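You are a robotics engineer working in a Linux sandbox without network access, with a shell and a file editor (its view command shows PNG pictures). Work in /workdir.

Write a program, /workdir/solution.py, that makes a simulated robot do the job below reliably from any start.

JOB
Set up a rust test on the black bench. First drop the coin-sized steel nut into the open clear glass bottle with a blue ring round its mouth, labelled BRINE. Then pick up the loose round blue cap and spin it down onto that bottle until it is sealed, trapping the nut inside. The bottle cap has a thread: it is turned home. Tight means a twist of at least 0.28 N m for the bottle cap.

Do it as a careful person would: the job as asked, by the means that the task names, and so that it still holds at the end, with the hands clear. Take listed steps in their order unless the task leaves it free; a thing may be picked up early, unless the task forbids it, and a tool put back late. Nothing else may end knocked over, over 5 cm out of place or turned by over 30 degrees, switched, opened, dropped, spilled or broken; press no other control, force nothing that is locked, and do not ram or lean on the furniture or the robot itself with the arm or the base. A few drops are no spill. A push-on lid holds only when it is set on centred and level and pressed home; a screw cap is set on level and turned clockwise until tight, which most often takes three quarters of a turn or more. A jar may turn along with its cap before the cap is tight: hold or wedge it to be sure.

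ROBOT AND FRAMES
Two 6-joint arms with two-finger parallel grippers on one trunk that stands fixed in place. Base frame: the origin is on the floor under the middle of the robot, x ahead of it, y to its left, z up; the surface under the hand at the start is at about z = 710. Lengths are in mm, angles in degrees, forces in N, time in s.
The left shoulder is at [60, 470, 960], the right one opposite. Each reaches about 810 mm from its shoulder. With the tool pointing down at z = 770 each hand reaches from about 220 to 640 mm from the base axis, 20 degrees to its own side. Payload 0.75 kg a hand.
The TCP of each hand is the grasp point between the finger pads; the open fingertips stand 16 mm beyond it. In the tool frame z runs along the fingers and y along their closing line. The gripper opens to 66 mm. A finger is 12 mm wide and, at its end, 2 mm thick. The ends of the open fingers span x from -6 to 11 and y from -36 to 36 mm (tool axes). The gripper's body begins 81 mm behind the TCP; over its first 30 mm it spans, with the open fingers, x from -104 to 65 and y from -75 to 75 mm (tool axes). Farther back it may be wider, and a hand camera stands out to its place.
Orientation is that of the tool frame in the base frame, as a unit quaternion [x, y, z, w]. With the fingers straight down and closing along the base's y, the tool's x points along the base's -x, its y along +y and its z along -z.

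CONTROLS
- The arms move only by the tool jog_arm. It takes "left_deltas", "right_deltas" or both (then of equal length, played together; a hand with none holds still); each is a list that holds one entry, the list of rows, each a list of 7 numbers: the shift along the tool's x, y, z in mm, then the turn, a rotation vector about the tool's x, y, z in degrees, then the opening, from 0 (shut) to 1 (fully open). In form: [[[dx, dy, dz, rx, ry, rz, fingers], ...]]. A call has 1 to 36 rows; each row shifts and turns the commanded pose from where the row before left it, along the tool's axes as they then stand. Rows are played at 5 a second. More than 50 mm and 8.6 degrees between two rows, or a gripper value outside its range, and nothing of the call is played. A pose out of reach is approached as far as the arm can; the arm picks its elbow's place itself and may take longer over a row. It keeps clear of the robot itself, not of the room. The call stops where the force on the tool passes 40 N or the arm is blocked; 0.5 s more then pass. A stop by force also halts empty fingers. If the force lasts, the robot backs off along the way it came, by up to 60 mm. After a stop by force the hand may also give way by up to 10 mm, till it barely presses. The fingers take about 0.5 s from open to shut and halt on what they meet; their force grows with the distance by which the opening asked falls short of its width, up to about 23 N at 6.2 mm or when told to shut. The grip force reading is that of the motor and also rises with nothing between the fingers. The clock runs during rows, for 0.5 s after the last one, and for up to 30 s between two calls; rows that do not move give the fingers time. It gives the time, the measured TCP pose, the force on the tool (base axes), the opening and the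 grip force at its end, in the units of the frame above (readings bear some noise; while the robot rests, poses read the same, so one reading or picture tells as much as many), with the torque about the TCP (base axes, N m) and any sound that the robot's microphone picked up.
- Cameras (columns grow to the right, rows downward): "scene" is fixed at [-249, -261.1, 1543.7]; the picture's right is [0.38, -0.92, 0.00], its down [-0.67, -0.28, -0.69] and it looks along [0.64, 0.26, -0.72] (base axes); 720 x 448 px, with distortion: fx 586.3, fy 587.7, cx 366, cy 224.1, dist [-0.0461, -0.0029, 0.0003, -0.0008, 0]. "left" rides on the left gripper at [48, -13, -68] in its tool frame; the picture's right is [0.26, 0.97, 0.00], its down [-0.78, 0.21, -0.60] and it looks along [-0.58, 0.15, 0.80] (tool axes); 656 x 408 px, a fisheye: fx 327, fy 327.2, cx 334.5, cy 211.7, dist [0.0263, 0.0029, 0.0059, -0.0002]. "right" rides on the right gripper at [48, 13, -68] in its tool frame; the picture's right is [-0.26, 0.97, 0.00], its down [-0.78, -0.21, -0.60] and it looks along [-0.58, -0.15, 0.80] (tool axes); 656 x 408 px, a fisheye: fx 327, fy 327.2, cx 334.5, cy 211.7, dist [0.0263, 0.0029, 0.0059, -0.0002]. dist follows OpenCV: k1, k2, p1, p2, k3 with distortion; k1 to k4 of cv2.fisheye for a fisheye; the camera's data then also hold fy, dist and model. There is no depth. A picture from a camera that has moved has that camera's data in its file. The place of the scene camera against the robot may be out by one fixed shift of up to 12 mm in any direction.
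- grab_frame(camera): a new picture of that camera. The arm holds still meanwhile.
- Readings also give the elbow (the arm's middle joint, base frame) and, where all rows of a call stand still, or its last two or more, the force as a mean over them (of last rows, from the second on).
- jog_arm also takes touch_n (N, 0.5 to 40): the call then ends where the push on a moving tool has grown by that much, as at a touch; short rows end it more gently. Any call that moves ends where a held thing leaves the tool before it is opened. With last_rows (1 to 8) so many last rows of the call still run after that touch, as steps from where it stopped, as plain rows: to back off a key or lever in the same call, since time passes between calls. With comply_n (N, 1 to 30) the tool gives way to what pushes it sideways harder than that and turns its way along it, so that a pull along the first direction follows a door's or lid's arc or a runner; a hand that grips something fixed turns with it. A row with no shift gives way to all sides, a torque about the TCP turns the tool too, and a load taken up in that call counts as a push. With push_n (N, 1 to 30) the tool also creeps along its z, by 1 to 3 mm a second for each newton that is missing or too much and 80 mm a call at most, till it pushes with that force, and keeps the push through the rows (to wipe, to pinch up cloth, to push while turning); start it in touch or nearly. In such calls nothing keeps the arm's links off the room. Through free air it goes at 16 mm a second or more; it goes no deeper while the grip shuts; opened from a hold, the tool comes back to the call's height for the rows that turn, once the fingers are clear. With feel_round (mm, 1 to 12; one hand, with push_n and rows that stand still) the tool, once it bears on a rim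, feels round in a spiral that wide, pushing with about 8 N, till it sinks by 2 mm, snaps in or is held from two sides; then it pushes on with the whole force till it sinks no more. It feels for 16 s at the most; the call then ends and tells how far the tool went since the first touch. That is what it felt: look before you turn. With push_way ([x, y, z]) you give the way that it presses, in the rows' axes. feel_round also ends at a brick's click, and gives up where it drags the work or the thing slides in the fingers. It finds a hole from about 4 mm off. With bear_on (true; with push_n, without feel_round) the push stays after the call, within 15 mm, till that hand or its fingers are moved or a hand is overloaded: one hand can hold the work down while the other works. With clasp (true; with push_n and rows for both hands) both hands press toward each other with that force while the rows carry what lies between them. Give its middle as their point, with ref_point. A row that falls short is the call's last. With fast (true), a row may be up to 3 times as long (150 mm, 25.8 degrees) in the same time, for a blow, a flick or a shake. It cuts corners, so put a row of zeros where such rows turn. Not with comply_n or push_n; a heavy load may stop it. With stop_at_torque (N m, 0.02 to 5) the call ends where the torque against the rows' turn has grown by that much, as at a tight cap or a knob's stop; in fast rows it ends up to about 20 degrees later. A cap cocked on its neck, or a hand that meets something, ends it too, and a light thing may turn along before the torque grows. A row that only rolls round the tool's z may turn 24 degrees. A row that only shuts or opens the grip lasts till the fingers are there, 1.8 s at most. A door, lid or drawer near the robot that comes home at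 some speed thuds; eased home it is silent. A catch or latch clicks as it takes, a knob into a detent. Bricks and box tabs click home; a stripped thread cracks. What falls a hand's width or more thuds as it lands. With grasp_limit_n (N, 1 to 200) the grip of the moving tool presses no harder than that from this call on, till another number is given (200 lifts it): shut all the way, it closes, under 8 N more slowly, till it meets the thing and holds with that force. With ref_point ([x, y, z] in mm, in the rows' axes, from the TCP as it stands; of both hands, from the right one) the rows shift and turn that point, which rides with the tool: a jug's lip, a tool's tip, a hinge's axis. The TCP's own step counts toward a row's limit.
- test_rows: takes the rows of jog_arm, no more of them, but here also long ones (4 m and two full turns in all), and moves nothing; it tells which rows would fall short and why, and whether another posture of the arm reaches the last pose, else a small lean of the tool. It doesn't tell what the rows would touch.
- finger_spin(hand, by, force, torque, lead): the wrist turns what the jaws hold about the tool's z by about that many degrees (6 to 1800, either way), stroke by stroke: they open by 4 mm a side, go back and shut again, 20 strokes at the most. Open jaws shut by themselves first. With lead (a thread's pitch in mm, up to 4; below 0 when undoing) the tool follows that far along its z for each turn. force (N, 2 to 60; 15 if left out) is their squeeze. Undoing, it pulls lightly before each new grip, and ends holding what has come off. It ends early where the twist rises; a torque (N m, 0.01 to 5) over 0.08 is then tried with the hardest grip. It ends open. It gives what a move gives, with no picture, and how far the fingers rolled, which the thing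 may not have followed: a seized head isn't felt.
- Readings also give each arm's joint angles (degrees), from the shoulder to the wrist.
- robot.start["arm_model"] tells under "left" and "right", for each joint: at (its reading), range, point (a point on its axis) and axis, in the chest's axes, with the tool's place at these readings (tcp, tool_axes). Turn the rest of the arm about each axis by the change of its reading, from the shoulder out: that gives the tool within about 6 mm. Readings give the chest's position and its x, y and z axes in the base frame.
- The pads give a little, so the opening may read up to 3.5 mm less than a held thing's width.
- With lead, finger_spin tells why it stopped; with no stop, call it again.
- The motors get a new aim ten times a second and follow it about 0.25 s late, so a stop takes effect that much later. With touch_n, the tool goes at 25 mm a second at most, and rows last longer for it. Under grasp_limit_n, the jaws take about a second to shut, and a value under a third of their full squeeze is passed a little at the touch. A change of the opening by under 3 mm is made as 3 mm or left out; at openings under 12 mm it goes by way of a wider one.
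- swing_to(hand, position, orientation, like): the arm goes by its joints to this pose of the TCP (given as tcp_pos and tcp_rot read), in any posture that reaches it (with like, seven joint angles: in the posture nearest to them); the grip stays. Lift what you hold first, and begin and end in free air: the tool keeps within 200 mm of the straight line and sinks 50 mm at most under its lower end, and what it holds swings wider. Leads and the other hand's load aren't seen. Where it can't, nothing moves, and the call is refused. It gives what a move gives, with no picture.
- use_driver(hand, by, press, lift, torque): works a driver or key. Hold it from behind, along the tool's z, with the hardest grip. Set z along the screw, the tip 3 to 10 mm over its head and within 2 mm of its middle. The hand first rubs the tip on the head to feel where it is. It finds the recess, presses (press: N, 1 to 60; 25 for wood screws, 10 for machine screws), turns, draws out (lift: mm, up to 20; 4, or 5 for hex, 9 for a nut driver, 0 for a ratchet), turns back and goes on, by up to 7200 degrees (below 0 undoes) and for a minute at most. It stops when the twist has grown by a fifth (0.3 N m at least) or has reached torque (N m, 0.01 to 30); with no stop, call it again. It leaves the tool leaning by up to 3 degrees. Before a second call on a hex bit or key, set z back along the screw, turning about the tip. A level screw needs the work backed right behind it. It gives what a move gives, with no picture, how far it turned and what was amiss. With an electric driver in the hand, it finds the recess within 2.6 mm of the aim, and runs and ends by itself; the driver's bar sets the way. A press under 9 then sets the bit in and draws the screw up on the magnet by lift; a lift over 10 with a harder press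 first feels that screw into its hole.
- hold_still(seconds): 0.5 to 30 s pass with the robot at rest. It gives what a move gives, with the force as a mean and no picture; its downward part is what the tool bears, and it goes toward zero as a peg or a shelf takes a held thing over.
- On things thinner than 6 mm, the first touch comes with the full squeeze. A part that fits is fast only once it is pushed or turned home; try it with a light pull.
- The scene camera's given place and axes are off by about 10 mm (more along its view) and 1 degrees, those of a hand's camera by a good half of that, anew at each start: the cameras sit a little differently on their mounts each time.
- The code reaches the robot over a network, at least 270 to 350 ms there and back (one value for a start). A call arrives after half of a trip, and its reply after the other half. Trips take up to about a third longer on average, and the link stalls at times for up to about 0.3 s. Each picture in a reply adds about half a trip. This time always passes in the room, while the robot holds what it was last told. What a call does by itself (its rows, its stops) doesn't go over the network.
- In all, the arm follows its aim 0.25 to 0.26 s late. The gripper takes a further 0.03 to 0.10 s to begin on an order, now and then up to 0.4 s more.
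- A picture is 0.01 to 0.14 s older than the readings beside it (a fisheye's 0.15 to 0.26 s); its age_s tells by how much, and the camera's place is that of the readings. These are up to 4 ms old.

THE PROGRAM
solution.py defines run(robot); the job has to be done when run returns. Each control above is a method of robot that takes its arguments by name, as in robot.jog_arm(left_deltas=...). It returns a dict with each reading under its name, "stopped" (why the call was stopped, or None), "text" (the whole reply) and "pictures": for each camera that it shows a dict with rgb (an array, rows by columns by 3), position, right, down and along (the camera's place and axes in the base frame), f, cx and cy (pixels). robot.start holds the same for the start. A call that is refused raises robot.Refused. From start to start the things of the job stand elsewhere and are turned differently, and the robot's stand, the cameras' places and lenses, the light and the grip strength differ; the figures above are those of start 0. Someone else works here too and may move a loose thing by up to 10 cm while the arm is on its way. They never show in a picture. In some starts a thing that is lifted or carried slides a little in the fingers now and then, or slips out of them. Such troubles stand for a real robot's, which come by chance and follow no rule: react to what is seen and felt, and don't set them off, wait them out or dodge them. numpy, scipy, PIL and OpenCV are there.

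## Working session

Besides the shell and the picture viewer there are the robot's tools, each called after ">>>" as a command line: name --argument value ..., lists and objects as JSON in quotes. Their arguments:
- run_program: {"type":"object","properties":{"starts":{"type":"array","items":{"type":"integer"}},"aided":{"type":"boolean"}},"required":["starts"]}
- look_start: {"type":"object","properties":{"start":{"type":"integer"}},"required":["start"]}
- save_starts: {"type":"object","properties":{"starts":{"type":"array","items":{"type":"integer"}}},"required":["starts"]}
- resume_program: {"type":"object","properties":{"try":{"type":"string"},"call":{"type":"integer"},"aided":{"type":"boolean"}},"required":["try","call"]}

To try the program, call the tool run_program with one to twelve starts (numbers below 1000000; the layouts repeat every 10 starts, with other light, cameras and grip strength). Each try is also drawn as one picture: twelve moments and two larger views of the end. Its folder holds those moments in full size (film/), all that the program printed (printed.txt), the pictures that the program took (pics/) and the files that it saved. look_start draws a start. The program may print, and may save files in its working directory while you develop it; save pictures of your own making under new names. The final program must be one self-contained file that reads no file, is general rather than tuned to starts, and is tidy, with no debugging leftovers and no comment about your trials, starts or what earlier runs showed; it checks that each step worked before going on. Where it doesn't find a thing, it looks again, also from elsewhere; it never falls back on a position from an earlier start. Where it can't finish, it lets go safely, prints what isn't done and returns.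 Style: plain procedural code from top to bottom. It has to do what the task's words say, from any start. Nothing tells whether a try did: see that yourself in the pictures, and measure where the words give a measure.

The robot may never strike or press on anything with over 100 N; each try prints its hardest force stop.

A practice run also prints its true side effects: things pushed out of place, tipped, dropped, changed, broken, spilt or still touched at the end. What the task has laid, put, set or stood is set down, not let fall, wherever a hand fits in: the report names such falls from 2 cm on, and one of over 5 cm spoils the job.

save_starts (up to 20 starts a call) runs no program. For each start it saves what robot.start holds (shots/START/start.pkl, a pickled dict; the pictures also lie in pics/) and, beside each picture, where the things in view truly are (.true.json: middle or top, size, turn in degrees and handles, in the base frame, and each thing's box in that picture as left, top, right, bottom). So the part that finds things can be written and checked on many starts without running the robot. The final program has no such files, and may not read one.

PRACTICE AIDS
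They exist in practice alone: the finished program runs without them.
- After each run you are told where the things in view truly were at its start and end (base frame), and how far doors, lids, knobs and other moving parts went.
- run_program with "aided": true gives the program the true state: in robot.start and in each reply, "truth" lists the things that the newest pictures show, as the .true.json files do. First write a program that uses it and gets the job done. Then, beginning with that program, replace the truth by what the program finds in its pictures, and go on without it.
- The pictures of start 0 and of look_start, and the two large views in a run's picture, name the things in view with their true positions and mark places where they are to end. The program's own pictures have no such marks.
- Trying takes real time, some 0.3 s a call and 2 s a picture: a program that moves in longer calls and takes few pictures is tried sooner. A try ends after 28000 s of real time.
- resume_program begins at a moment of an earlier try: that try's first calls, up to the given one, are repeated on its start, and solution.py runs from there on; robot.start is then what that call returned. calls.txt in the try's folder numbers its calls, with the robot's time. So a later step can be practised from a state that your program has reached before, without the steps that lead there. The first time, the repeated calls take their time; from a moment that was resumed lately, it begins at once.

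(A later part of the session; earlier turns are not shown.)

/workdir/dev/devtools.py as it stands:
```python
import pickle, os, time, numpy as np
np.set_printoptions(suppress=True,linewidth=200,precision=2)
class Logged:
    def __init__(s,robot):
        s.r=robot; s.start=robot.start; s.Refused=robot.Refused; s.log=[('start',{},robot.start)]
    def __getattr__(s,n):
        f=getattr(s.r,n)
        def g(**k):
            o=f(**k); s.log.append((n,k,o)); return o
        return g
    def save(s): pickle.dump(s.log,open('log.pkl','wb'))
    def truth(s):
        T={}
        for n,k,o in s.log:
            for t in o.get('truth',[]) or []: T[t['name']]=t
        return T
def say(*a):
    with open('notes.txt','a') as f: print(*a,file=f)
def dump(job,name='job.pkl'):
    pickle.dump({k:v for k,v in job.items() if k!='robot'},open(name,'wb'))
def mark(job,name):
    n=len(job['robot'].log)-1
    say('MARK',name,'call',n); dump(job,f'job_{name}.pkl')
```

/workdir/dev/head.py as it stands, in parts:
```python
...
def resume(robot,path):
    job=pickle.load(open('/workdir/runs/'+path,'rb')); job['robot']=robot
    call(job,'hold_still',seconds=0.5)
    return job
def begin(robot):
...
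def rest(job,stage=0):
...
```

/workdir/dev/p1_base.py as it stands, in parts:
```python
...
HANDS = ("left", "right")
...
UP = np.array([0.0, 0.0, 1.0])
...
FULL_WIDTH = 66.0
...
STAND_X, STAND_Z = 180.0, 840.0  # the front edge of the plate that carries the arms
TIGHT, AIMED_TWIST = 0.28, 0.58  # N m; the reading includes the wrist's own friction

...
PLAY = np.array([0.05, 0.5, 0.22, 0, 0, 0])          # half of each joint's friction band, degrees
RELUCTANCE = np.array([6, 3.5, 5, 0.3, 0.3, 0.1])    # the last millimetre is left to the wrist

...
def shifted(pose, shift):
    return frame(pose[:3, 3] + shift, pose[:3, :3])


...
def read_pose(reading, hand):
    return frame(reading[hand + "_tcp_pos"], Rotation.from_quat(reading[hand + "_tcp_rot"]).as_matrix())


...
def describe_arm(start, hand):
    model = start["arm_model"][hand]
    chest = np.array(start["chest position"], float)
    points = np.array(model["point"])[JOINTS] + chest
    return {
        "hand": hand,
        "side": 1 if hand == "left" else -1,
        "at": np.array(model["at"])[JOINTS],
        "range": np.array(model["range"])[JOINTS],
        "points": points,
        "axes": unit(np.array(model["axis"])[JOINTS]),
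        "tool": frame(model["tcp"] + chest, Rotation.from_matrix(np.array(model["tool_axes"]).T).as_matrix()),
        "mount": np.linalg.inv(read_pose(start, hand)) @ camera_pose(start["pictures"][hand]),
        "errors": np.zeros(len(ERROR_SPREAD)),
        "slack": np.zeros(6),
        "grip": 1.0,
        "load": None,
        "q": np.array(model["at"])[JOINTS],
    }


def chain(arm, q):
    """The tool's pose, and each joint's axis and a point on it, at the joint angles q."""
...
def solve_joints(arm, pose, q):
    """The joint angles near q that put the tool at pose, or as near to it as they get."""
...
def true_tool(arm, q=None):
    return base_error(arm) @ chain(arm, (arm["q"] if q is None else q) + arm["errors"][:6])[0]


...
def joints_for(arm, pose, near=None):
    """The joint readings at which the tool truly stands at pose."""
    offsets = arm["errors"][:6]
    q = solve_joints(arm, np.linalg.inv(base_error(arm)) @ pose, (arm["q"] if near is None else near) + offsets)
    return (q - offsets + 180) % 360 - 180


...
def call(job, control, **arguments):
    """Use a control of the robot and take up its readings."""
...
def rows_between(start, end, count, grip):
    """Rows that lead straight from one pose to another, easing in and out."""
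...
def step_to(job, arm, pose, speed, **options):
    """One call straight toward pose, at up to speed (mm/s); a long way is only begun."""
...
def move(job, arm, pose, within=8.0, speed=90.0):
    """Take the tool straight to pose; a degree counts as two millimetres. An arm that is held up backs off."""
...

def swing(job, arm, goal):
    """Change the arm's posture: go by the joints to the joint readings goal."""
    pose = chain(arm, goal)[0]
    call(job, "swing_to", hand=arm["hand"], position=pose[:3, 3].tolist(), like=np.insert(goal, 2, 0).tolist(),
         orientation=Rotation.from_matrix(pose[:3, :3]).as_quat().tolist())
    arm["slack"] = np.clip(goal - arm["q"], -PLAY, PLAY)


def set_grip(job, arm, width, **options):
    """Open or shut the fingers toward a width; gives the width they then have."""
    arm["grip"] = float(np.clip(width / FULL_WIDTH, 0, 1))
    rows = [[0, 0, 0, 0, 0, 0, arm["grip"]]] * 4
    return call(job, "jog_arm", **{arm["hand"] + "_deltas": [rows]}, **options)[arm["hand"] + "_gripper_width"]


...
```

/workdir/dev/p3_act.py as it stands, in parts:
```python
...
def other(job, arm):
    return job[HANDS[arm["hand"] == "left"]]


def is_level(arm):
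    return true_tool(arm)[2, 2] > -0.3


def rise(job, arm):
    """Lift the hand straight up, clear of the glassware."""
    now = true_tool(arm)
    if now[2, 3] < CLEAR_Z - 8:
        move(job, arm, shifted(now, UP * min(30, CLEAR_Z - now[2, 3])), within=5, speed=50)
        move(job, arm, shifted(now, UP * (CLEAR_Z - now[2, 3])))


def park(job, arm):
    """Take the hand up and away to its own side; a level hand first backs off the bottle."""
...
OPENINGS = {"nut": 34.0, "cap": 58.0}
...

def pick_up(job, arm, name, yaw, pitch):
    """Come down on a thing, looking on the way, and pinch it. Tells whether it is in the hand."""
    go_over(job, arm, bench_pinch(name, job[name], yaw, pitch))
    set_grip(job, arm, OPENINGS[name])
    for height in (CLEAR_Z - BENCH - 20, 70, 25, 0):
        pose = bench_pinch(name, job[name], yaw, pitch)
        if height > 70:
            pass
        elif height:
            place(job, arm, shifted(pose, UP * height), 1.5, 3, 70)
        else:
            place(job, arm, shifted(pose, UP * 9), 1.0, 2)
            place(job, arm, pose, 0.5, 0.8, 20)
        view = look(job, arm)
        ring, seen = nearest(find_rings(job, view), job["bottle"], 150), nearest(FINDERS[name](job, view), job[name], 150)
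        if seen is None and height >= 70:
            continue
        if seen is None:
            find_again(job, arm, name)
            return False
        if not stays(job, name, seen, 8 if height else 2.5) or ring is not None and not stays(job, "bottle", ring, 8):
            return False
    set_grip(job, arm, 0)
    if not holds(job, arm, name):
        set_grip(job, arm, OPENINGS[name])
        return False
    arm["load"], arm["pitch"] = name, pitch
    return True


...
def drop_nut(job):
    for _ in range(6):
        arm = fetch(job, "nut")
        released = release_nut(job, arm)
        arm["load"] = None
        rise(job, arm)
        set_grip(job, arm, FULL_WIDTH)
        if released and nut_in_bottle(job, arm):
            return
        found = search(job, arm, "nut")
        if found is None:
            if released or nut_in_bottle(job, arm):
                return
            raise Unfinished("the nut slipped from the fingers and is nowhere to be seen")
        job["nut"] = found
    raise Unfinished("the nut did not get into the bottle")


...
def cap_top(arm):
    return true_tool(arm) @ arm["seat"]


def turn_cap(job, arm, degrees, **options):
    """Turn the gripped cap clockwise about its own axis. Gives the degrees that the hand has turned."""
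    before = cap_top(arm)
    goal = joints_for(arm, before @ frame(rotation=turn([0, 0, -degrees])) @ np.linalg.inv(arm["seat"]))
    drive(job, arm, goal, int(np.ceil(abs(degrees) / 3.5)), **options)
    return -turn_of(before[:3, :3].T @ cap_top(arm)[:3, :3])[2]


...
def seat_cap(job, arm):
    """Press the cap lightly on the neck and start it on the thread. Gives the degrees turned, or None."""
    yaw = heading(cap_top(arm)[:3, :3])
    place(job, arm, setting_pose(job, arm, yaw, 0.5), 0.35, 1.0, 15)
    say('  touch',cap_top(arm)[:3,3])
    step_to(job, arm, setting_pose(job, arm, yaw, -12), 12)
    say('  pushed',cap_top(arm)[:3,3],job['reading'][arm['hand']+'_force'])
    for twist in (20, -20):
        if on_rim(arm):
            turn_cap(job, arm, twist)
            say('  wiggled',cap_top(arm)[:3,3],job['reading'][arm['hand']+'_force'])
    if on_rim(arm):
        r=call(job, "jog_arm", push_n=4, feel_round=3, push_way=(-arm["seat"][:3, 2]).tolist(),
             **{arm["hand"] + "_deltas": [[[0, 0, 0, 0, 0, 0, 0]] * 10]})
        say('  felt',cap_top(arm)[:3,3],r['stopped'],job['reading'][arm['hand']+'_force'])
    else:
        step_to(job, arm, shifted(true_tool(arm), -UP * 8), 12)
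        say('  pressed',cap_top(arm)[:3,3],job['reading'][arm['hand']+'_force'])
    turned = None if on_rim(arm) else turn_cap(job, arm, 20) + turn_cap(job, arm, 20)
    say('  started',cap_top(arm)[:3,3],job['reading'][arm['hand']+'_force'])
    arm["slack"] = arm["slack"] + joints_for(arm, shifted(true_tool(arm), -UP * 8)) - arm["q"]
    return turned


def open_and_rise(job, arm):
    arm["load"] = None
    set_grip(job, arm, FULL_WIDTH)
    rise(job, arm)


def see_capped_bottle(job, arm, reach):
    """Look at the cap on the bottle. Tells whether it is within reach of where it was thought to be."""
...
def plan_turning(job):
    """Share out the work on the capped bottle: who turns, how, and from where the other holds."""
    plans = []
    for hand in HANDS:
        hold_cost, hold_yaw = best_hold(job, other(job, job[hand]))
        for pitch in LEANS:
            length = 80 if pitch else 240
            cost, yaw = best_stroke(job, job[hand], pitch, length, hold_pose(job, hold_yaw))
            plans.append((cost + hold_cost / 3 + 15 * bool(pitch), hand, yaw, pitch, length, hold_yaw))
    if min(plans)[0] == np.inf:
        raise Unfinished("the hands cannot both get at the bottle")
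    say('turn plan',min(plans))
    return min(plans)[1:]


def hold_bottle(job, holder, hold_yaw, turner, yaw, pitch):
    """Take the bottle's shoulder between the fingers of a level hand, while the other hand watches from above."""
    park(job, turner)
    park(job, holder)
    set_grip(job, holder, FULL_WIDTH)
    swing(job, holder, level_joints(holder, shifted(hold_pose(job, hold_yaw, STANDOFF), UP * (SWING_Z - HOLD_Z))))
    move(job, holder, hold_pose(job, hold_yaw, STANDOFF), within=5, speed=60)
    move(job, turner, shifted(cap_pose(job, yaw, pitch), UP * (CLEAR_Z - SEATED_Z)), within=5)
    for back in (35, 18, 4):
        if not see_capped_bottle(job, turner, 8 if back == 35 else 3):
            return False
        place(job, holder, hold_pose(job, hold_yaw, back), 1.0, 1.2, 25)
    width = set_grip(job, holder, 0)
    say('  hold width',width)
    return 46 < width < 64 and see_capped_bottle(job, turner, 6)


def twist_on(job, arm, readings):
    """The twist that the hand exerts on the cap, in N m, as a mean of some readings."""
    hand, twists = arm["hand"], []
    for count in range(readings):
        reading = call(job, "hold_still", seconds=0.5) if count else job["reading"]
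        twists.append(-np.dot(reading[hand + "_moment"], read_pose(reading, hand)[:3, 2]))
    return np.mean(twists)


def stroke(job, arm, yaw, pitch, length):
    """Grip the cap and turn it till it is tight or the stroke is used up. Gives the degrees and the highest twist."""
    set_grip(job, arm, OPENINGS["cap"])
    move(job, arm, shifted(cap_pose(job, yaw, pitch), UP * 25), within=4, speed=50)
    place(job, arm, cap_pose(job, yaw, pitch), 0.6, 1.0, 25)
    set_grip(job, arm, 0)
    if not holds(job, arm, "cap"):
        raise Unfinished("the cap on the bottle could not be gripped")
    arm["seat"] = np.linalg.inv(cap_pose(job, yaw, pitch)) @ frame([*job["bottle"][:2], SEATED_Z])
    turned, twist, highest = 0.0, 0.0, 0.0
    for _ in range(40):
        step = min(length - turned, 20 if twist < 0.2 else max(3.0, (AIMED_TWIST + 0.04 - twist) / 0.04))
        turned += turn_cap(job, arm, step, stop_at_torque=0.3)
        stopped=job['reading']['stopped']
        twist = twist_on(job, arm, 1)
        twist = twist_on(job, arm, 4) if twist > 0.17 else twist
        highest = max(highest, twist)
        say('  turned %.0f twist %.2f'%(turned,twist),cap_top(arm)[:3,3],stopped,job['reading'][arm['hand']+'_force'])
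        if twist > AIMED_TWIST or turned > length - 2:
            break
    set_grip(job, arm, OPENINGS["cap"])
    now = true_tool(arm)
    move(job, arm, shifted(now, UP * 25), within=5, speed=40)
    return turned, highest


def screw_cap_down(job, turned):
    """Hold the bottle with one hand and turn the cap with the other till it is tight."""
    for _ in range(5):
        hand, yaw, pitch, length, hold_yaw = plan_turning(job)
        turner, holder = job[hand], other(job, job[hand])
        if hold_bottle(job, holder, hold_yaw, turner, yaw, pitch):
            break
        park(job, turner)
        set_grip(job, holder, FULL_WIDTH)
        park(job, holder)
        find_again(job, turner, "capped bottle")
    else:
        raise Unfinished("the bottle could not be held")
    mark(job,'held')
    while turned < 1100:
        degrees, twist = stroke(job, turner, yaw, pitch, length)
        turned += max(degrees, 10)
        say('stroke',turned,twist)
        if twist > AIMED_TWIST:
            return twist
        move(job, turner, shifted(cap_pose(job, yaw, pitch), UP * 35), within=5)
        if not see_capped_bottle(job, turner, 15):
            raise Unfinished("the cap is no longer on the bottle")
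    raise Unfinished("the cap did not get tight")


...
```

```bash
cd /workdir; cat > dev/lm.py <<'E'
import pickle,sys,numpy as np
L=pickle.load(open(sys.argv[1]+'/log.pkl','rb'))
a,b=int(sys.argv[2]),int(sys.argv[3])
for i,(n,k,o) in list(enumerate(L))[a:b]:
    if n=='grab_frame':
        print(i,'pic',k['camera'],[(t['name'],t['centre'],t['yaw'],t['tilt']) for t in o.get('truth',[]) if t['name'] in('nut','bottle cap','lab bottle')]); continue
    rows=(k.get('left_deltas') or k.get('right_deltas') or [[]])[0]
    print(i,n[:4],'L' if 'left_deltas' in k else 'R' if 'right_deltas' in k else '-',len(rows),'rz%.0f'%sum(r[5] for r in rows),o['time_s'],*['| %s M%s w%.1f j6 %.1f'%(o[h+'_tcp_pos'],o[h+'_moment'],o[h+'_gripper_width'],o[h+'_joint angles'][6]) for h in ('left','right')],(o['stopped'] or '')[:22])
E
python3 dev/lm.py runs/019_start4 84 135 | cut -c1-230; echo; python3 dev/lm.py runs/014_start1 0 80 | cut -c1-230 | tail -32
```

```text
84 jog_ R 3 rz0 474.0 | [290.6, -3.9, 901.6] M[-0.07, -0.11, -0.03] w65.9 j6 122.2 | [327.8, -25.5, 808.9] M[0.16, -0.08, 0.14] w65.9 j6 11.3 
85 hold - 0 rz0 475.4 | [290.7, -4.0, 901.3] M[-0.08, -0.11, -0.04] w65.9 j6 122.2 | [327.9, -25.4, 808.9] M[0.13, -0.01, 0.17] w65.9 j6 11.3 
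86 pic left [('lab bottle', [292.0, -2.0, 780.0], 118.0, 0), ('bottle cap', [292.0, -2.0, 848.0], 151.0, 0)]
87 jog_ R 8 rz-0 479.5 | [290.6, -4.0, 901.0] M[-0.09, -0.08, -0.02] w65.9 j6 122.2 | [328.8, -11.4, 809.7] M[0.31, -0.08, 0.19] w65.9 j6 12.3 
88 jog_ R 3 rz-0 481.0 | [290.6, -4.0, 900.8] M[-0.05, -0.12, -0.04] w65.9 j6 122.2 | [327.5, -11.1, 808.2] M[-0.35, -0.02, -0.14] w65.9 j6 12.6 
89 jog_ R 3 rz-0 482.5 | [290.5, -3.9, 900.8] M[-0.06, -0.06, -0.03] w65.9 j6 122.2 | [327.7, -11.0, 808.3] M[-0.04, 0.02, -0.09] w65.9 j6 12.6 
90 jog_ R 3 rz-0 483.9 | [290.5, -3.9, 900.7] M[-0.05, -0.1, -0.02] w65.9 j6 122.2 | [328.5, -11.4, 809.1] M[-0.26, 0.05, -0.15] w65.9 j6 12.5 
91 jog_ R 4 rz0 485.8 | [290.5, -3.9, 900.5] M[-0.06, -0.1, -0.04] w65.9 j6 122.2 | [328.1, -10.1, 813.3] M[-0.32, -0.07, 0.12] w52.3 j6 12.0 
92 hold - 0 rz0 487.3 | [290.4, -3.9, 900.4] M[-0.01, -0.07, -0.02] w65.9 j6 122.2 | [328.0, -10.0, 813.5] M[-0.24, -0.04, 0.08] w51.9 j6 12.0 
93 pic left [('lab bottle', [293.0, -1.0, 780.0], 115.0, 0), ('bottle cap', [293.0, -1.0, 848.0], 148.0, 0)]
94 jog_ L 4 rz0 490.7 | [290.1, -4.0, 900.1] M[0.09, 0.02, 0.02] w58.0 j6 122.2 | [327.9, -9.7, 813.8] M[0.32, -0.08, 0.31] w51.4 j6 11.8 
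95 jog_ L 8 rz-0 493.2 | [288.7, -1.5, 888.3] M[0.38, 0.14, -0.01] w58.0 j6 122.2 | [327.9, -9.5, 813.9] M[0.39, -0.03, 0.26] w51.2 j6 11.8 
96 jog_ L 11 rz-0 496.4 | [288.9, -5.2, 862.1] M[0.38, 0.12, -0.06] w58.0 j6 122.5 | [327.9, -9.5, 813.9] M[0.38, 0.01, 0.27] w51.2 j6 11.8 
97 jog_ L 3 rz0 497.9 | [288.1, -4.2, 860.5] M[0.24, 0.02, -0.03] w58.0 j6 122.1 | [327.9, -9.5, 813.9] M[0.41, -0.01, 0.27] w51.2 j6 11.8 
98 jog_ L 3 rz0 499.4 | [288.1, -3.7, 860.0] M[0.04, 0.15, 0.01] w58.0 j6 122.1 | [327.9, -9.5, 813.9] M[0.37, -0.01, 0.22] w51.2 j6 11.8 
99 jog_ L 3 rz-0 500.9 | [288.0, -3.5, 860.1] M[-0.4, -0.09, 0.03] w58.0 j6 122.1 | [327.9, -9.5, 813.9] M[0.36, -0.04, 0.22] w51.2 j6 11.8 
100 jog_ L 3 rz-0 502.4 | [288.0, -3.6, 860.3] M[0.34, 0.2, 0.01] w58.0 j6 122.1 | [327.9, -9.5, 813.9] M[0.36, -0.04, 0.24] w51.2 j6 11.8 
101 jog_ L 4 rz0 504.3 | [288.9, -3.8, 860.4] M[-0.21, -0.23, -0.01] w40.3 j6 122.0 | [327.8, -9.3, 814.1] M[0.35, 0.02, 0.25] w51.0 j6 11.9 
102 jog_ L 8 rz20 507.2 | [288.7, -3.5, 860.1] M[-0.14, -0.23, 0.02] w40.3 j6 102.5 | [327.8, -9.3, 814.2] M[0.25, 0.0, 0.09] w51.0 j6 11.9 
103 jog_ L 8 rz20 509.6 | [288.4, -2.9, 859.8] M[0.3, 0.07, -0.01] w40.3 j6 82.3 | [327.8, -9.1, 814.3] M[0.26, -0.02, 0.15] w50.8 j6 11.9 
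104 jog_ L 8 rz20 512.1 | [288.4, -2.5, 859.6] M[0.21, 0.03, 0.08] w40.3 j6 62.5 | [327.8, -9.1, 814.4] M[0.19, -0.06, 0.02] w50.6 j6 11.9 
105 jog_ L 8 rz20 514.6 | [288.4, -2.3, 859.7] M[-0.02, -0.08, 0.06] w40.3 j6 42.7 | [327.9, -9.1, 814.4] M[0.19, 0.02, 0.07] w50.6 j6 11.9 
106 jog_ L 8 rz20 517.1 | [288.6, -1.9, 859.4] M[-0.25, -0.23, 0.06] w40.3 j6 22.5 | [327.9, -9.2, 814.4] M[0.2, -0.02, 0.05] w50.6 j6 11.9 
107 jog_ L 8 rz20 519.5 | [288.9, -1.5, 859.1] M[-0.26, -0.14, 0.09] w40.3 j6 2.7 | [327.9, -9.1, 814.5] M[0.12, 0.02, 0.03] w50.4 j6 11.9 
108 jog_ L 8 rz20 522.0 | [289.2, -1.4, 858.9] M[-0.18, -0.06, 0.12] w40.3 j6 -17.4 | [327.8, -9.1, 814.6] M[0.15, -0.03, 0.05] w50.4 j6 11.9 
109 jog_ L 8 rz20 524.5 | [289.3, -1.1, 858.6] M[-0.52, -0.23, 0.14] w40.3 j6 -37.2 | [327.6, -8.8, 814.7] M[0.12, -0.05, 0.02] w50.2 j6 11.9 
110 jog_ L 8 rz20 527.0 | [289.6, -1.2, 858.4] M[-0.61, -0.21, 0.18] w40.3 j6 -57.2 | [327.3, -8.5, 814.8] M[0.06, 0.03, -0.01] w50.0 j6 11.9 
111 jog_ L 8 rz20 529.4 | [289.8, -1.3, 858.1] M[-0.57, -0.21, 0.15] w40.3 j6 -77.0 | [327.2, -8.3, 815.0] M[0.15, -0.01, 0.06] w49.8 j6 11.9 
112 jog_ L 8 rz20 532.3 | [290.3, -1.7, 858.0] M[0.2, -0.17, 0.2] w40.3 j6 -97.1 | [327.8, -8.6, 816.1] M[0.01, 0.01, -0.27] w48.1 j6 12.2 
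113 hold - 0 rz0 533.7 | [290.6, -1.9, 858.1] M[-0.03, -0.19, 0.11] w40.3 j6 -97.3 | [327.9, -8.8, 816.3] M[-0.03, 0.02, -0.19] w48.1 j6 12.2 
114 hold - 0 rz0 535.1 | [290.7, -1.9, 858.1] M[-0.11, -0.17, 0.07] w40.3 j6 -97.6 | [328.0, -8.7, 816.4] M[-0.01, 0.03, -0.12] w47.9 j6 12.2 
115 hold - 0 rz0 536.5 | [290.8, -1.9, 858.1] M[-0.16, -0.14, 0.03] w40.3 j6 -97.9 | [328.0, -8.7, 816.4] M[0.04, 0.05, -0.02] w47.9 j6 12.3 
116 jog_ L 8 rz20 538.4 | [290.9, -2.2, 858.0] M[-0.68, -0.18, -0.41] w40.3 j6 -106.5 | [328.0, -8.6, 817.0] M[-0.1, -0.05, 0.27] w47.5 j6 12.1 stopped in row 5 (left
117 jog_ L 6 rz12 540.3 | [291.3, -2.1, 858.0] M[0.03, 0.29, -0.2] w40.3 j6 -110.7 | [328.8, -8.5, 819.8] M[-0.34, -0.01, 0.18] w44.5 j6 12.6 stopped in row 5 (left
118 jog_ L 5 rz8 542.0 | [291.7, -2.4, 858.0] M[0.09, 0.28, -0.34] w40.5 j6 -113.1 | [329.0, -8.5, 820.1] M[-0.35, 0.04, 0.06] w44.1 j6 12.5 stopped in row 5 (left
119 jog_ L 4 rz6 543.7 | [292.0, -2.6, 858.0] M[-0.1, 0.21, -0.15] w40.5 j6 -114.1 | [329.3, -8.7, 820.3] M[0.1, 0.0, 0.04] w43.9 j6 12.7 stopped in row 4 (left
120 jog_ L 4 rz5 545.4 | [292.1, -2.6, 858.1] M[-0.03, 0.25, -0.25] w40.5 j6 -115.2 | [329.4, -8.9, 820.3] M[0.09, -0.03, 0.1] w43.7 j6 12.7 stopped in row 4 (left
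121 jog_ L 4 rz4 547.1 | [292.0, -2.6, 858.1] M[0.16, 0.24, 0.04] w40.5 j6 -115.3 | [329.5, -8.9, 820.4] M[0.35, 0.01, -0.01] w43.7 j6 12.7 stopped in row 4 (left
122 jog_ L 3 rz3 548.7 | [292.1, -2.6, 858.0] M[0.04, 0.29, -0.03] w40.5 j6 -115.7 | [329.6, -8.8, 820.5] M[0.26, -0.04, -0.02] w43.7 j6 12.8 stopped in row 3 (left
123 jog_ L 3 rz3 550.3 | [292.1, -2.6, 858.0] M[0.0, 0.27, 0.0] w40.5 j6 -116.0 | [329.6, -8.9, 820.6] M[0.19, 0.02, -0.07] w43.5 j6 12.8 stopped in row 3 (left
124 jog_ L 3 rz3 551.9 | [292.1, -2.6, 858.0] M[0.05, 0.28, 0.04] w40.5 j6 -116.1 | [329.6, -8.9, 820.6] M[0.21, 0.03, -0.06] w43.5 j6 12.8 stopped in row 3 (left
125 jog_ L 3 rz2 553.6 | [292.1, -2.5, 858.0] M[0.01, 0.29, 0.06] w40.5 j6 -116.2 | [329.6, -8.9, 820.7] M[0.21, 0.02, -0.07] w43.5 j6 12.8 stopped in row 3 (left
126 jog_ L 3 rz2 555.2 | [291.8, -2.6, 857.9] M[0.02, 0.3, -0.09] w40.5 j6 -116.9 | [330.0, -8.6, 821.5] M[-0.05, -0.04, -0.01] w42.8 j6 12.8 stopped in row 3 (left
127 jog_ L 4 rz0 557.1 | [291.9, -2.3, 857.8] M[0.2, 0.2, -0.02] w58.6 j6 -116.3 | [330.0, -8.6, 821.6] M[0.21, -0.03, 0.0] w42.4 j6 12.8 
128 jog_ L 8 rz0 559.5 | [290.8, -0.5, 871.9] M[-0.33, -0.28, 0.0] w58.6 j6 -116.3 | [330.2, -8.4, 821.9] M[0.0, -0.09, 0.08] w42.2 j6 12.8 
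129 jog_ L 7 rz0 561.9 | [292.2, -2.6, 885.8] M[0.21, 0.04, -0.05] w58.6 j6 -116.3 | [330.0, -8.3, 822.2] M[-0.01, -0.09, 0.03] w41.6 j6 12.8 
130 jog_ L 29 rz-120 568.6 | [288.7, -3.9, 897.5] M[-0.26, -0.27, -0.04] w58.6 j6 3.2 | [330.0, -8.1, 822.8] M[-0.11, -0.03, -0.09] w40.9 j6 12.8 
131 jog_ L 29 rz-119 575.2 | [287.5, -2.6, 898.2] M[-0.36, -0.14, 0.02] w58.6 j6 122.1 | [329.9, -8.1, 823.1] M[-0.04, -0.05, -0.06] w40.5 j6 12.8 
132 hold - 0 rz0 576.7 | [287.6, -2.8, 898.7] M[-0.13, 0.01, 0.0] w58.6 j6 122.2 | [329.9, -8.1, 823.1] M[-0.01, -0.02, -0.02] w40.5 j6 12.8 
133 hold - 0 rz0 578.1 | [287.9, -3.0, 898.9] M[-0.12, -0.02, 0.0] w58.6 j6 122.2 | [329.9, -8.1, 823.2] M[0.01, -0.05, -0.01] w40.3 j6 12.8 
134 pic left [('lab bottle', [294.0, 1.0, 780.0], 107.0, 0), ('bottle cap', [294.0, 1.0, 846.0], -89.0, 0)]

48 hold - 0 rz0 549.4 | [260.6, -22.2, 856.5] M[0.46, 0.03, 0.09] w40.6 j6 36.2 | [272.1, -25.4, 810.1] M[0.06, -0.13, -0.06] w55.6 j6 13.2 
49 pic left [('lab bottle', [260.0, -21.0, 780.0], 0.0, 0), ('bottle cap', [260.0, -21.0, 846.0], 59.0, 0)]
50 jog_ L 4 rz10 551.4 | [260.6, -22.0, 856.5] M[-0.48, -0.17, 0.1] w40.6 j6 26.2 | [272.1, -25.3, 810.2] M[0.05, -0.12, -0.01] w55.6 j6 13.2 
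51 hold - 0 rz0 552.8 | [260.6, -22.0, 856.4] M[-0.43, -0.13, 0.11] w40.6 j6 26.1 | [272.1, -25.3, 810.2] M[0.05, -0.07, -0.04] w55.6 j6 13.2 
52 hold - 0 rz0 554.1 | [260.6, -22.0, 856.4] M[-0.4, -0.15, 0.08] w40.6 j6 26.1 | [272.1, -25.3, 810.2] M[0.06, -0.1, -0.06] w55.6 j6 13.2 
53 pic left [('lab bottle', [260.0, -21.0, 780.0], 0.0, 0), ('bottle cap', [260.0, -21.0, 846.0], 49.0, 0)]
54 jog_ L 4 rz5 556.2 | [260.7, -22.1, 856.3] M[0.43, 0.06, 0.22] w40.6 j6 21.5 | [272.2, -25.4, 810.1] M[-0.03, -0.12, -0.23] w55.6 j6 13.1 
55 hold - 0 rz0 557.5 | [260.7, -22.1, 856.3] M[0.5, 0.06, 0.21] w40.6 j6 21.5 | [272.2, -25.4, 810.1] M[0.03, -0.13, -0.15] w55.6 j6 13.1 
56 hold - 0 rz0 558.8 | [260.7, -22.1, 856.3] M[0.48, -0.01, 0.16] w40.6 j6 21.5 | [272.2, -25.4, 810.1] M[0.05, -0.11, -0.12] w55.6 j6 13.1 
57 pic left [('lab bottle', [260.0, -21.0, 780.0], 0.0, 0), ('bottle cap', [260.0, -21.0, 846.0], 45.0, 0)]
58 jog_ L 4 rz5 560.9 | [260.6, -22.0, 856.3] M[0.25, -0.06, 0.27] w40.6 j6 17.0 | [272.1, -25.3, 810.2] M[0.02, -0.09, -0.14] w55.6 j6 13.1 
59 hold - 0 rz0 562.2 | [260.6, -22.0, 856.2] M[0.45, 0.02, 0.28] w40.6 j6 16.8 | [272.1, -25.4, 810.2] M[0.02, -0.15, -0.21] w55.3 j6 13.1 
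60 hold - 0 rz0 563.5 | [260.6, -22.0, 856.2] M[0.46, -0.03, 0.31] w40.6 j6 16.8 | [272.1, -25.3, 810.2] M[0.04, -0.07, -0.18] w55.3 j6 13.1 
61 pic left [('lab bottle', [260.0, -21.0, 780.0], 0.0, 0), ('bottle cap', [260.0, -21.0, 846.0], 40.0, 0)]
62 jog_ L 4 rz5 565.5 | [260.8, -22.0, 856.5] M[0.33, 0.09, 0.39] w40.6 j6 12.2 | [272.1, -25.2, 810.3] M[-0.16, -0.15, -0.41] w55.3 j6 13.1 
63 hold - 0 rz0 566.9 | [260.8, -22.1, 856.4] M[0.42, 0.06, 0.35] w40.6 j6 12.0 | [272.1, -25.2, 810.3] M[-0.06, -0.14, -0.27] w55.3 j6 13.1 
64 hold - 0 rz0 568.1 | [260.8, -22.1, 856.4] M[0.43, 0.04, 0.35] w40.6 j6 11.9 | [272.1, -25.2, 810.3] M[0.04, -0.1, -0.25] w55.3 j6 13.1 
65 pic left [('lab bottle', [260.0, -21.0, 780.0], -1.0, 0), ('bottle cap', [260.0, -21.0, 846.0], 36.0, 0)]
66 jog_ L 4 rz5 570.2 | [260.8, -22.0, 856.4] M[0.18, 0.16, 0.51] w40.6 j6 7.7 | [272.0, -25.1, 810.4] M[-0.12, -0.11, -0.23] w54.9 j6 13.1 
67 hold - 0 rz0 571.5 | [260.9, -22.0, 856.5] M[0.12, 0.04, 0.46] w40.6 j6 7.5 | [272.2, -25.2, 810.5] M[0.07, -0.1, -0.13] w54.9 j6 13.1 
68 hold - 0 rz0 572.8 | [261.1, -22.0, 856.6] M[0.26, 0.02, 0.44] w40.6 j6 7.3 | [272.4, -25.2, 810.6] M[0.15, -0.06, -0.11] w54.9 j6 13.2 
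69 pic left [('lab bottle', [260.0, -20.0, 780.0], -1.0, 0), ('bottle cap', [260.0, -20.0, 846.0], 32.0, 0)]
70 jog_ L 4 rz5 574.9 | [261.3, -21.2, 856.6] M[-0.37, -0.4, 0.53] w40.6 j6 2.8 | [272.5, -24.5, 811.4] M[0.09, 0.02, -0.26] w54.2 j6 13.5 
71 hold - 0 rz0 576.2 | [261.3, -21.2, 856.6] M[-0.4, -0.35, 0.49] w40.6 j6 2.6 | [272.6, -24.4, 811.5] M[0.14, 0.05, -0.34] w54.2 j6 13.5 
72 hold - 0 rz0 577.5 | [261.2, -21.2, 856.5] M[-0.39, -0.34, 0.35] w40.6 j6 2.5 | [272.6, -24.4, 811.5] M[-0.3, -0.07, -0.34] w53.9 j6 13.5 
73 pic left [('lab bottle', [260.0, -20.0, 780.0], -3.0, 0), ('bottle cap', [260.0, -20.0, 846.0], 27.0, 0)]
74 jog_ L 4 rz5 579.6 | [261.1, -21.3, 856.4] M[0.44, -0.1, 0.65] w40.6 j6 -1.9 | [272.6, -24.5, 811.8] M[-0.27, -0.03, -0.36] w53.5 j6 13.5 
75 hold - 0 rz0 580.9 | [261.3, -21.3, 856.4] M[0.44, -0.14, 0.59] w40.6 j6 -2.1 | [272.7, -24.5, 811.8] M[-0.18, -0.03, -0.35] w53.5 j6 13.5 
76 hold - 0 rz0 582.2 | [261.4, -21.2, 856.4] M[0.46, -0.16, 0.56] w40.2 j6 -2.3 | [272.8, -24.5, 811.8] M[-0.18, -0.02, -0.28] w53.5 j6 13.5 
77 pic left [('lab bottle', [260.0, -20.0, 780.0], -3.0, 0), ('bottle cap', [260.0, -20.0, 846.0], 23.0, 1)]
78 jog_ L 4 rz5 584.3 | [261.8, -21.0, 856.4] M[-0.1, -0.49, 0.61] w40.2 j6 -7.0 | [273.3, -24.4, 812.2] M[-0.2, -0.05, -0.45] w53.5 j6 13.6 
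79 hold - 0 rz0 585.6 | [261.9, -21.0, 856.4] M[0.38, -0.22, 0.6] w40.2 j6 -7.1 | [273.4, -24.4, 812.3] M[-0.17, 0.01, -0.36] w53.5 j6 13.6 
```

View /workdir/runs/019_start4/film.png

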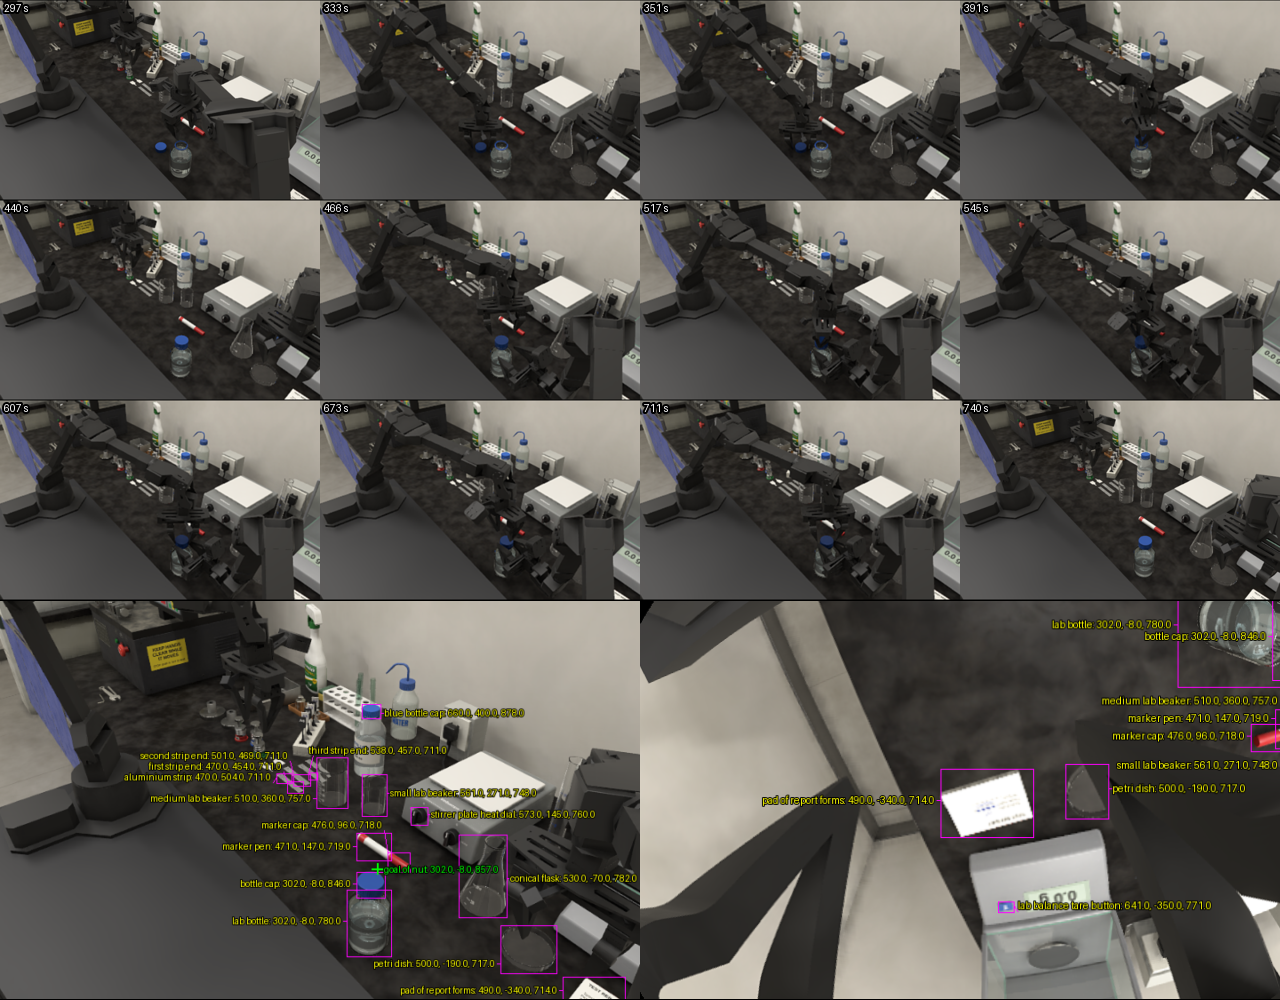

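```bash
cd /workdir; cat > dev/t14.py <<'E'
exec(open('/workdir/dev/head.py').read())
job=pickle.load(open('runs/019_start4/job_end.pkl','rb'))
L=pickle.load(open('runs/019_start4/log.pkl','rb'))
arm=job['right']; Q=[];T=[]
for n,k,o in L[90:165]:
    if n=='grab_frame': continue
    q=solve_joints(arm,read_pose(o,'right'),np.array(o['right_joint angles'])[JOINTS])
    tool,axes,pts=chain(arm,q)
    J=np.c_[np.cross(axes,tool[:3,3]-pts)/1000,axes]
    t=J@np.r_[o['right_force'],o['right_moment']]
    Q.append(q);T.append(t)
    if len(Q)%4==1: print(o['time_s'],q,t,o['right_force'],o['right_gripper_width'],o['right_tcp_pos'])
Q=np.array(Q);T=np.array(T)
for j in range(6): print(j,np.polyfit(Q[:,j],T[:,j],1)[0],'Nm/deg',np.corrcoef(Q[:,j],T[:,j])[0,1])
print(J[:,2])
E
python3 dev/t14.py
```

```text
483.9 [ 44.84  50.66 110.26 -45.41 -72.96  12.4 ] [ 1.15 -1.67  0.1  -0.36 -0.77  0.05] [-3.6, -1.3, 4.7] 65.9 [328.5, -11.4, 809.1]
493.2 [ 45.05  50.52 110.12 -45.11 -73.75  11.85] [ 0.02 -1.56 -0.64 -0.08 -0.98 -0.03] [-0.3, -1.4, 2.8] 51.2 [327.9, -9.5, 813.9]
500.9 [ 45.08  50.48 110.16 -45.05 -73.67  11.89] [ 0.29 -1.77 -0.82 -0.08 -1.02 -0.04] [-0.5, -0.6, 3.1] 51.2 [327.9, -9.5, 813.9]
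509.6 [ 45.16  50.37 110.2  -44.93 -73.54  11.85] [ 0.44 -2.24 -0.83 -0.11 -1.19 -0.02] [-1.2, -1.0, 4.4] 50.8 [327.8, -9.1, 814.3]
519.5 [ 45.15  50.34 110.2  -44.95 -73.52  11.87] [ 0.34 -2.43 -0.87  0.01 -1.14  0.02] [-1.2, -0.9, 5.0] 50.4 [327.9, -9.1, 814.5]
529.4 [ 45.27  50.28 110.16 -44.96 -73.44  11.83] [ 0.84 -2.5  -1.12 -0.07 -1.16 -0.01] [-1.4, 0.5, 4.8] 49.8 [327.2, -8.3, 815.0]
536.5 [ 45.04  50.29 109.99 -45.38 -73.77  12.17] [ 1.26 -3.58 -0.88 -0.27 -1.75  0.05] [-3.7, -1.6, 8.0] 47.9 [328.0, -8.7, 816.4]
543.7 [ 44.88  50.14 109.88 -45.41 -74.41  12.7 ] [-0.05  0.37 -0.06  0.04  0.13  0.  ] [0.6, 0.7, -1.1] 43.9 [329.3, -8.7, 820.3]
550.3 [ 44.87  50.08 109.95 -45.31 -74.39  12.78] [ 0.22  0.39 -0.12  0.09  0.09  0.03] [0.2, 1.4, -1.3] 43.5 [329.6, -8.9, 820.6]
557.1 [ 44.86  50.07 109.85 -45.28 -74.54  12.85] [-0.01  0.35  0.    0.03  0.02 -0.02] [0.2, 0.3, -1.1] 42.4 [330.0, -8.6, 821.6]
575.2 [ 44.92  49.9  109.88 -45.22 -74.53  12.82] [ 0.49 -0.38 -0.54  0.05 -0.01 -0.05] [0.1, 2.2, 0.3] 40.5 [329.9, -8.1, 823.1]
583.7 [ 44.92  49.86 109.9  -45.22 -74.52  12.84] [ 0.43 -0.33 -0.55  0.08 -0.   -0.06] [0.2, 2.2, 0.1] 40.3 [329.9, -8.1, 823.3]
592.0 [ 44.86  49.88 109.85 -45.33 -74.58  12.95] [-0.06 -0.83 -0.67  0.16 -0.35 -0.03] [0.6, 0.7, 1.1] 40.1 [330.1, -8.2, 823.5]
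598.4 [ 44.94  49.89 109.83 -45.25 -74.85  13.11] [ 0.73 -0.59 -0.1  -0.17 -0.14  0.01] [-1.3, 0.7, 1.6] 39.1 [329.6, -7.8, 824.4]
605.3 [ 44.7   49.93 109.72 -45.35 -74.94  12.95] [ 0.56 -0.84 -0.09 -0.26 -0.23 -0.09] [-1.3, -0.3, 2.2] 39.3 [331.4, -8.6, 824.8]
612.2 [ 44.65  49.88 109.7  -45.26 -74.81  12.69] [ 0.81 -0.1  -0.06 -0.42  0.08 -0.05] [-0.5, 1.1, 0.4] 39.3 [332.4, -8.7, 825.0]
619.3 [ 44.58  49.94 109.64 -45.25 -74.88  12.52] [ 0.43  0.01  0.44 -0.33  0.09 -0.12] [-1.5, -0.9, 0.7] 39.3 [333.0, -8.9, 824.9]
626.4 [ 44.49  50.   109.54 -45.21 -74.95  12.54] [ 1.03 -0.7   0.42 -0.55 -0.29 -0.02] [-2.8, -1.2, 2.6] 39.3 [334.1, -9.1, 825.1]
633.9 [ 44.45  49.98 109.51 -43.86 -74.68  13.72] [ 0.54  0.76 -0.57  0.26  0.85  0.15] [1.9, 5.5, -2.1] 42.6 [339.2, -9.4, 825.6]
0 0.048142330249957926 Nm/deg 0.024951682291033443
1 -3.1468481381878513 Nm/deg -0.6246881655079028
2 -1.2986211571100226 Nm/deg -0.6316063200785559
3 0.23328310007644326 Nm/deg 0.2831707675631313
4 -0.9489839535764844 Nm/deg -0.798542458173422
5 0.026466054916978038 Nm/deg 0.20966113466765207
[ 0.   -0.52 -0.25  0.05 -0.19 -0.  ]
```

```bash
cd /workdir; python3 - <<'E'
s=open('dev/p1_base.py').read()
s=s.replace('''RELUCTANCE =''','''STIFFNESS = np.array([3.5, 3.5, 3, 1, 1, 1])         # N m for each degree that a joint is off its aim
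RELUCTANCE =''')
s=s.replace("TIGHT, AIMED_TWIST = 0.28, 0.58  # N m; the reading includes the wrist's own friction","TIGHT, AIMED_TWIST = 0.42, 0.56  # N m as read: the 0.28 asked for, the wrist's own friction and a margin")
s=s.replace('''def swing(job''','''def bear_down(job, arm, newtons):
    """Let a tool that rests on something press down on it so much harder (or less hard), without moving."""
    tool, axes, points = chain(arm, arm["q"])
    give = -newtons * np.cross(axes, tool[:3, 3] - points)[:, 2] / 1000 / STIFFNESS
    ends = (tool, chain(arm, arm["q"] + give * np.sign(newtons))[0])[::int(np.sign(newtons))]
    call(job, "jog_arm", **{arm["hand"] + "_deltas": [rows_between(*ends, 8, arm["grip"])]})
    arm["pressing"] += newtons


def swing(job''')
s=s.replace('''        "load": None,
''','''        "load": None,
        "pressing": 0.0,
''')
open('dev/p1_base.py','w').write(s)

s=open('dev/p3_act.py').read()
s=s.replace('''    width = set_grip(job, holder, 0)
''','''    set_grip(job, holder, 60)
    bear_down(job, holder, 16)
    width = set_grip(job, holder, 0)
''')
old=s[s.index('def twist_on'):s.index('def stroke(')]
new='''def twist_on(job, arm):
    """The twist with which the hand turns the cap, in N m."""
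    reading, hand = job["reading"], arm["hand"]
    return -np.dot(reading[hand + "_moment"], read_pose(reading, hand)[:3, 2])


'''
s=s.replace(old,new)
old=s[s.index('    turned, twist, highest = 0.0'):s.index('def screw_cap_down')]
new='''    turned, twists = 0.0, [0.0]
    while turned < length - 2 and len(twists) < 60 and twists[-1] < AIMED_TWIST and np.sum(np.array(twists) > TIGHT) < 5:
        turned += turn_cap(job, arm, min(length - turned, np.clip((AIMED_TWIST + 0.05 - twists[-1]) / 0.03, 5, 16)))
        twists.append(twist_on(job, arm))
        h=other(job,arm)['hand']; r=job['reading']
        say('  turned %.0f twist %.2f'%(turned,twists[-1]),cap_top(arm)[:3,3],r['stopped'] or '',r[arm['hand']+'_force'],r[arm['hand']+'_gripper_width'],'| holder',r[h+'_tcp_pos'],r[h+'_force'],r[h+'_moment'][2],r[h+'_gripper_width'])
    set_grip(job, arm, OPENINGS["cap"])
    move(job, arm, shifted(true_tool(arm), UP * 25), within=5, speed=40)
    return turned, twists[-1] >= AIMED_TWIST or np.sum(np.array(twists) > TIGHT) >= 5


'''
s=s.replace(old,new)
s=s.replace("Gives the degrees and the highest twist.","Gives the degrees and whether it is tight.")
s=s.replace('''        degrees, twist = stroke(job, turner, yaw, pitch, length)
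        turned += max(degrees, 10)
        say('stroke',turned,twist)
        if twist > AIMED_TWIST:
            return twist
''','''        degrees, tight = stroke(job, turner, yaw, pitch, length)
        turned += max(degrees, 10)
        say('stroke',turned,tight)
        if tight:
            return
''')
s=s.replace("length = 80 if pitch else 240","length = 80 if pitch else 280")
s=s.replace('''        park(job, turner)
        set_grip(job, holder, FULL_WIDTH)
        park(job, holder)
''','''        park(job, turner)
        release(job, holder)
        park(job, holder)
''')
s=s.replace('''        set_grip(job, arm, FULL_WIDTH)
        park(job, arm)''','''        release(job, arm)
        park(job, arm)''')
s=s.replace('''def open_and_rise(job, arm):
    arm["load"] = None
    set_grip(job, arm, FULL_WIDTH)
    rise(job, arm)


''','')
s=s.replace("        open_and_rise(job, arm)\n","        release(job, arm)\n        rise(job, arm)\n")
s=s.replace('''def pick_up(''','''def release(job, arm):
    """Stop pressing down, and open the fingers wide."""
    if arm["pressing"]:
        if is_level(arm):
            set_grip(job, arm, job["reading"][arm["hand"] + "_gripper_width"] + 2)
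        bear_down(job, arm, -arm["pressing"])
    arm["load"] = None
    set_grip(job, arm, FULL_WIDTH)


def pick_up(''')
s=s.replace('''        step_to(job, arm, shifted(true_tool(arm), -UP * 8), 12)
''','''        bear_down(job, arm, 4)
''').replace('''    arm["slack"] = arm["slack"] + joints_for(arm, shifted(true_tool(arm), -UP * 8)) - arm["q"]
''','''    bear_down(job, arm, -4)
''').replace('''        say('  felt',''','''        arm["pressing"] = 4
        say('  felt',''')
open('dev/p3_act.py','w').write(s)
s=open('dev/head.py').read()
s=s.replace("    call(job,'hold_still',seconds=0.5)\n","    for h in HANDS: job[h].setdefault('pressing',0.0)\n    call(job,'hold_still',seconds=0.5)\n")
open('dev/head.py','w').write(s)
E
cat > solution.py <<'E'
exec(open('/workdir/dev/head.py').read())
def run(robot):
    robot=Logged(robot)
    try:
        rest(resume(robot,'019_start4/job_on.pkl'),2)
    finally: robot.save()
E
sed -n '221,223p' runs/019_start4/calls.txt;  python3 dev/lg.py runs/019_start4 69 72 | cut -c1-150
```

```text
221 430.3 s hold_still
222 430.6 s grab_frame
223 439.7 s jog_arm
69 hold l 0  430.3 [288.4, -5.8, 905.1] F [6.7, -12.9, -1.4] w 65.9 q [63, 37, 64, 4, 78, -8] 
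70 pic left [('lab bottle', [292.0, -2.0, 780.0], 0), ('bottle cap', [292.0, -2.0, 848.0], 0)]
71 jog_ l 30  439.7 [293.1, 291.7, 1013.2] F [10.4, -7.5, 2.1] w 65.9 q [34, -13, 113, 5, 78, 33] 
```

>>> resume_program --try "019_start4" --call 222 --aided true

```text
start 4: the program ran to its end; ended at 756 s after 111 calls; force stops 0; side effects: none; picture: runs/020_start4/film.png
truly, at the start (base frame, mm): nut middle [427.0, -74.0, 714.0], turned -165.0 degrees; lab bottle middle [291.0, -2.0, 780.0], turned 120.0 degrees; bottle cap middle [300.0, 120.0, 718.0], turned -90.0 degrees; marker pen middle [471.0, 147.0, 719.0], turned -176.0 degrees; marker cap middle [476.0, 96.0, 718.0], turned -176.0 degrees; stirrer plate heat dial middle [573.0, 145.0, 760.0], turned to 270.0 degrees (shut 270.0, open 0.0); stirrer plate stir dial middle [573.0, 55.0, 760.0], turned to 0.0 degrees (shut 0.0, open 180.0); conical flask middle [530.0, -70.0, 782.0], turned -90.0 degrees; small lab beaker middle [561.0, 271.0, 748.0], turned -120.0 degrees; medium lab beaker middle [510.0, 360.0, 757.0], turned -80.0 degrees
truly, at the end (base frame, mm): lab bottle middle [294.0, -2.0, 780.0], turned 113.0 degrees; medium lab beaker middle [510.0, 360.0, 757.0], turned -80.0 degrees; pad of report forms middle [490.0, -340.0, 714.0], turned -85.0 degrees; bottle cap middle [203.0, -105.0, 718.0], turned -4.0 degrees; marker pen middle [471.0, 147.0, 719.0], turned -176.0 degrees; small lab beaker middle [561.0, 271.0, 748.0], turned -120.0 degrees; first strip end middle [470.0, 454.0, 711.0], turned to 0.0 degrees (shut 0.0, open 90.0); petri dish middle [500.0, -190.0, 717.0], turned -90.0 degrees; blue bottle cap middle [660.0, 400.0, 878.0], turned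 -90.0 degrees; marker cap middle [476.0, 96.0, 718.0], turned -176.0 degrees; second strip end middle [501.0, 469.0, 711.0], turned to 0.0 degrees (shut 0.0, open 90.0); aluminium strip middle [470.0, 504.0, 711.0], turned -90.0 degrees; stirrer plate heat dial middle [573.0, 145.0, 760.0], turned to 270.0 degrees (shut 270.0, open 0.0); third strip end middle [538.0, 457.0, 711.0], turned to 0.0 degrees (shut 0.0, open 90.0); conical flask middle [530.0, -70.0, 782.0], turned -90.0 degrees; aluminium strip middle [501.0, 519.0, 711.0], turned -90.0 degrees
truly, parts that move: stirrer plate heat dial turns from 270 (shut) to 0 (open) degrees: 270 at the start, 270 to 270 on the way, 270 at the end; stirrer plate stir dial turns from 0 (shut) to 180 (open) degrees: 0 at the start, 0 to 0 on the way, 0 at the end; first strip end turns from 0 (shut) to 90 (open) degrees: 0 at the start, 0 to 0 on the way, 0 at the end; second strip end turns from 0 (shut) to 90 (open) degrees: 0 at the start, 0 to 0 on the way, 0 at the end; third strip end turns from 0 (shut) to 90 (open) degrees: 0 at the start, 0 to 0 on the way, 0 at the end; lab balance tare button slides from 0 (shut) to 2 (open) mm: -0 at the start, -0 to -0 on the way, -0 at the end; fourth strip end turns from 0 (shut) to 90 (open) degrees: 0 at the start, 0 to 0 on the way, 0 at the end; lab balance side door slides from 0 (shut) to 108 (open) mm: 0 at the start, 0 to 0 on the way, 0 at the end
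FAIL Unfinished('the capped bottle is nowhere to be seen')
```

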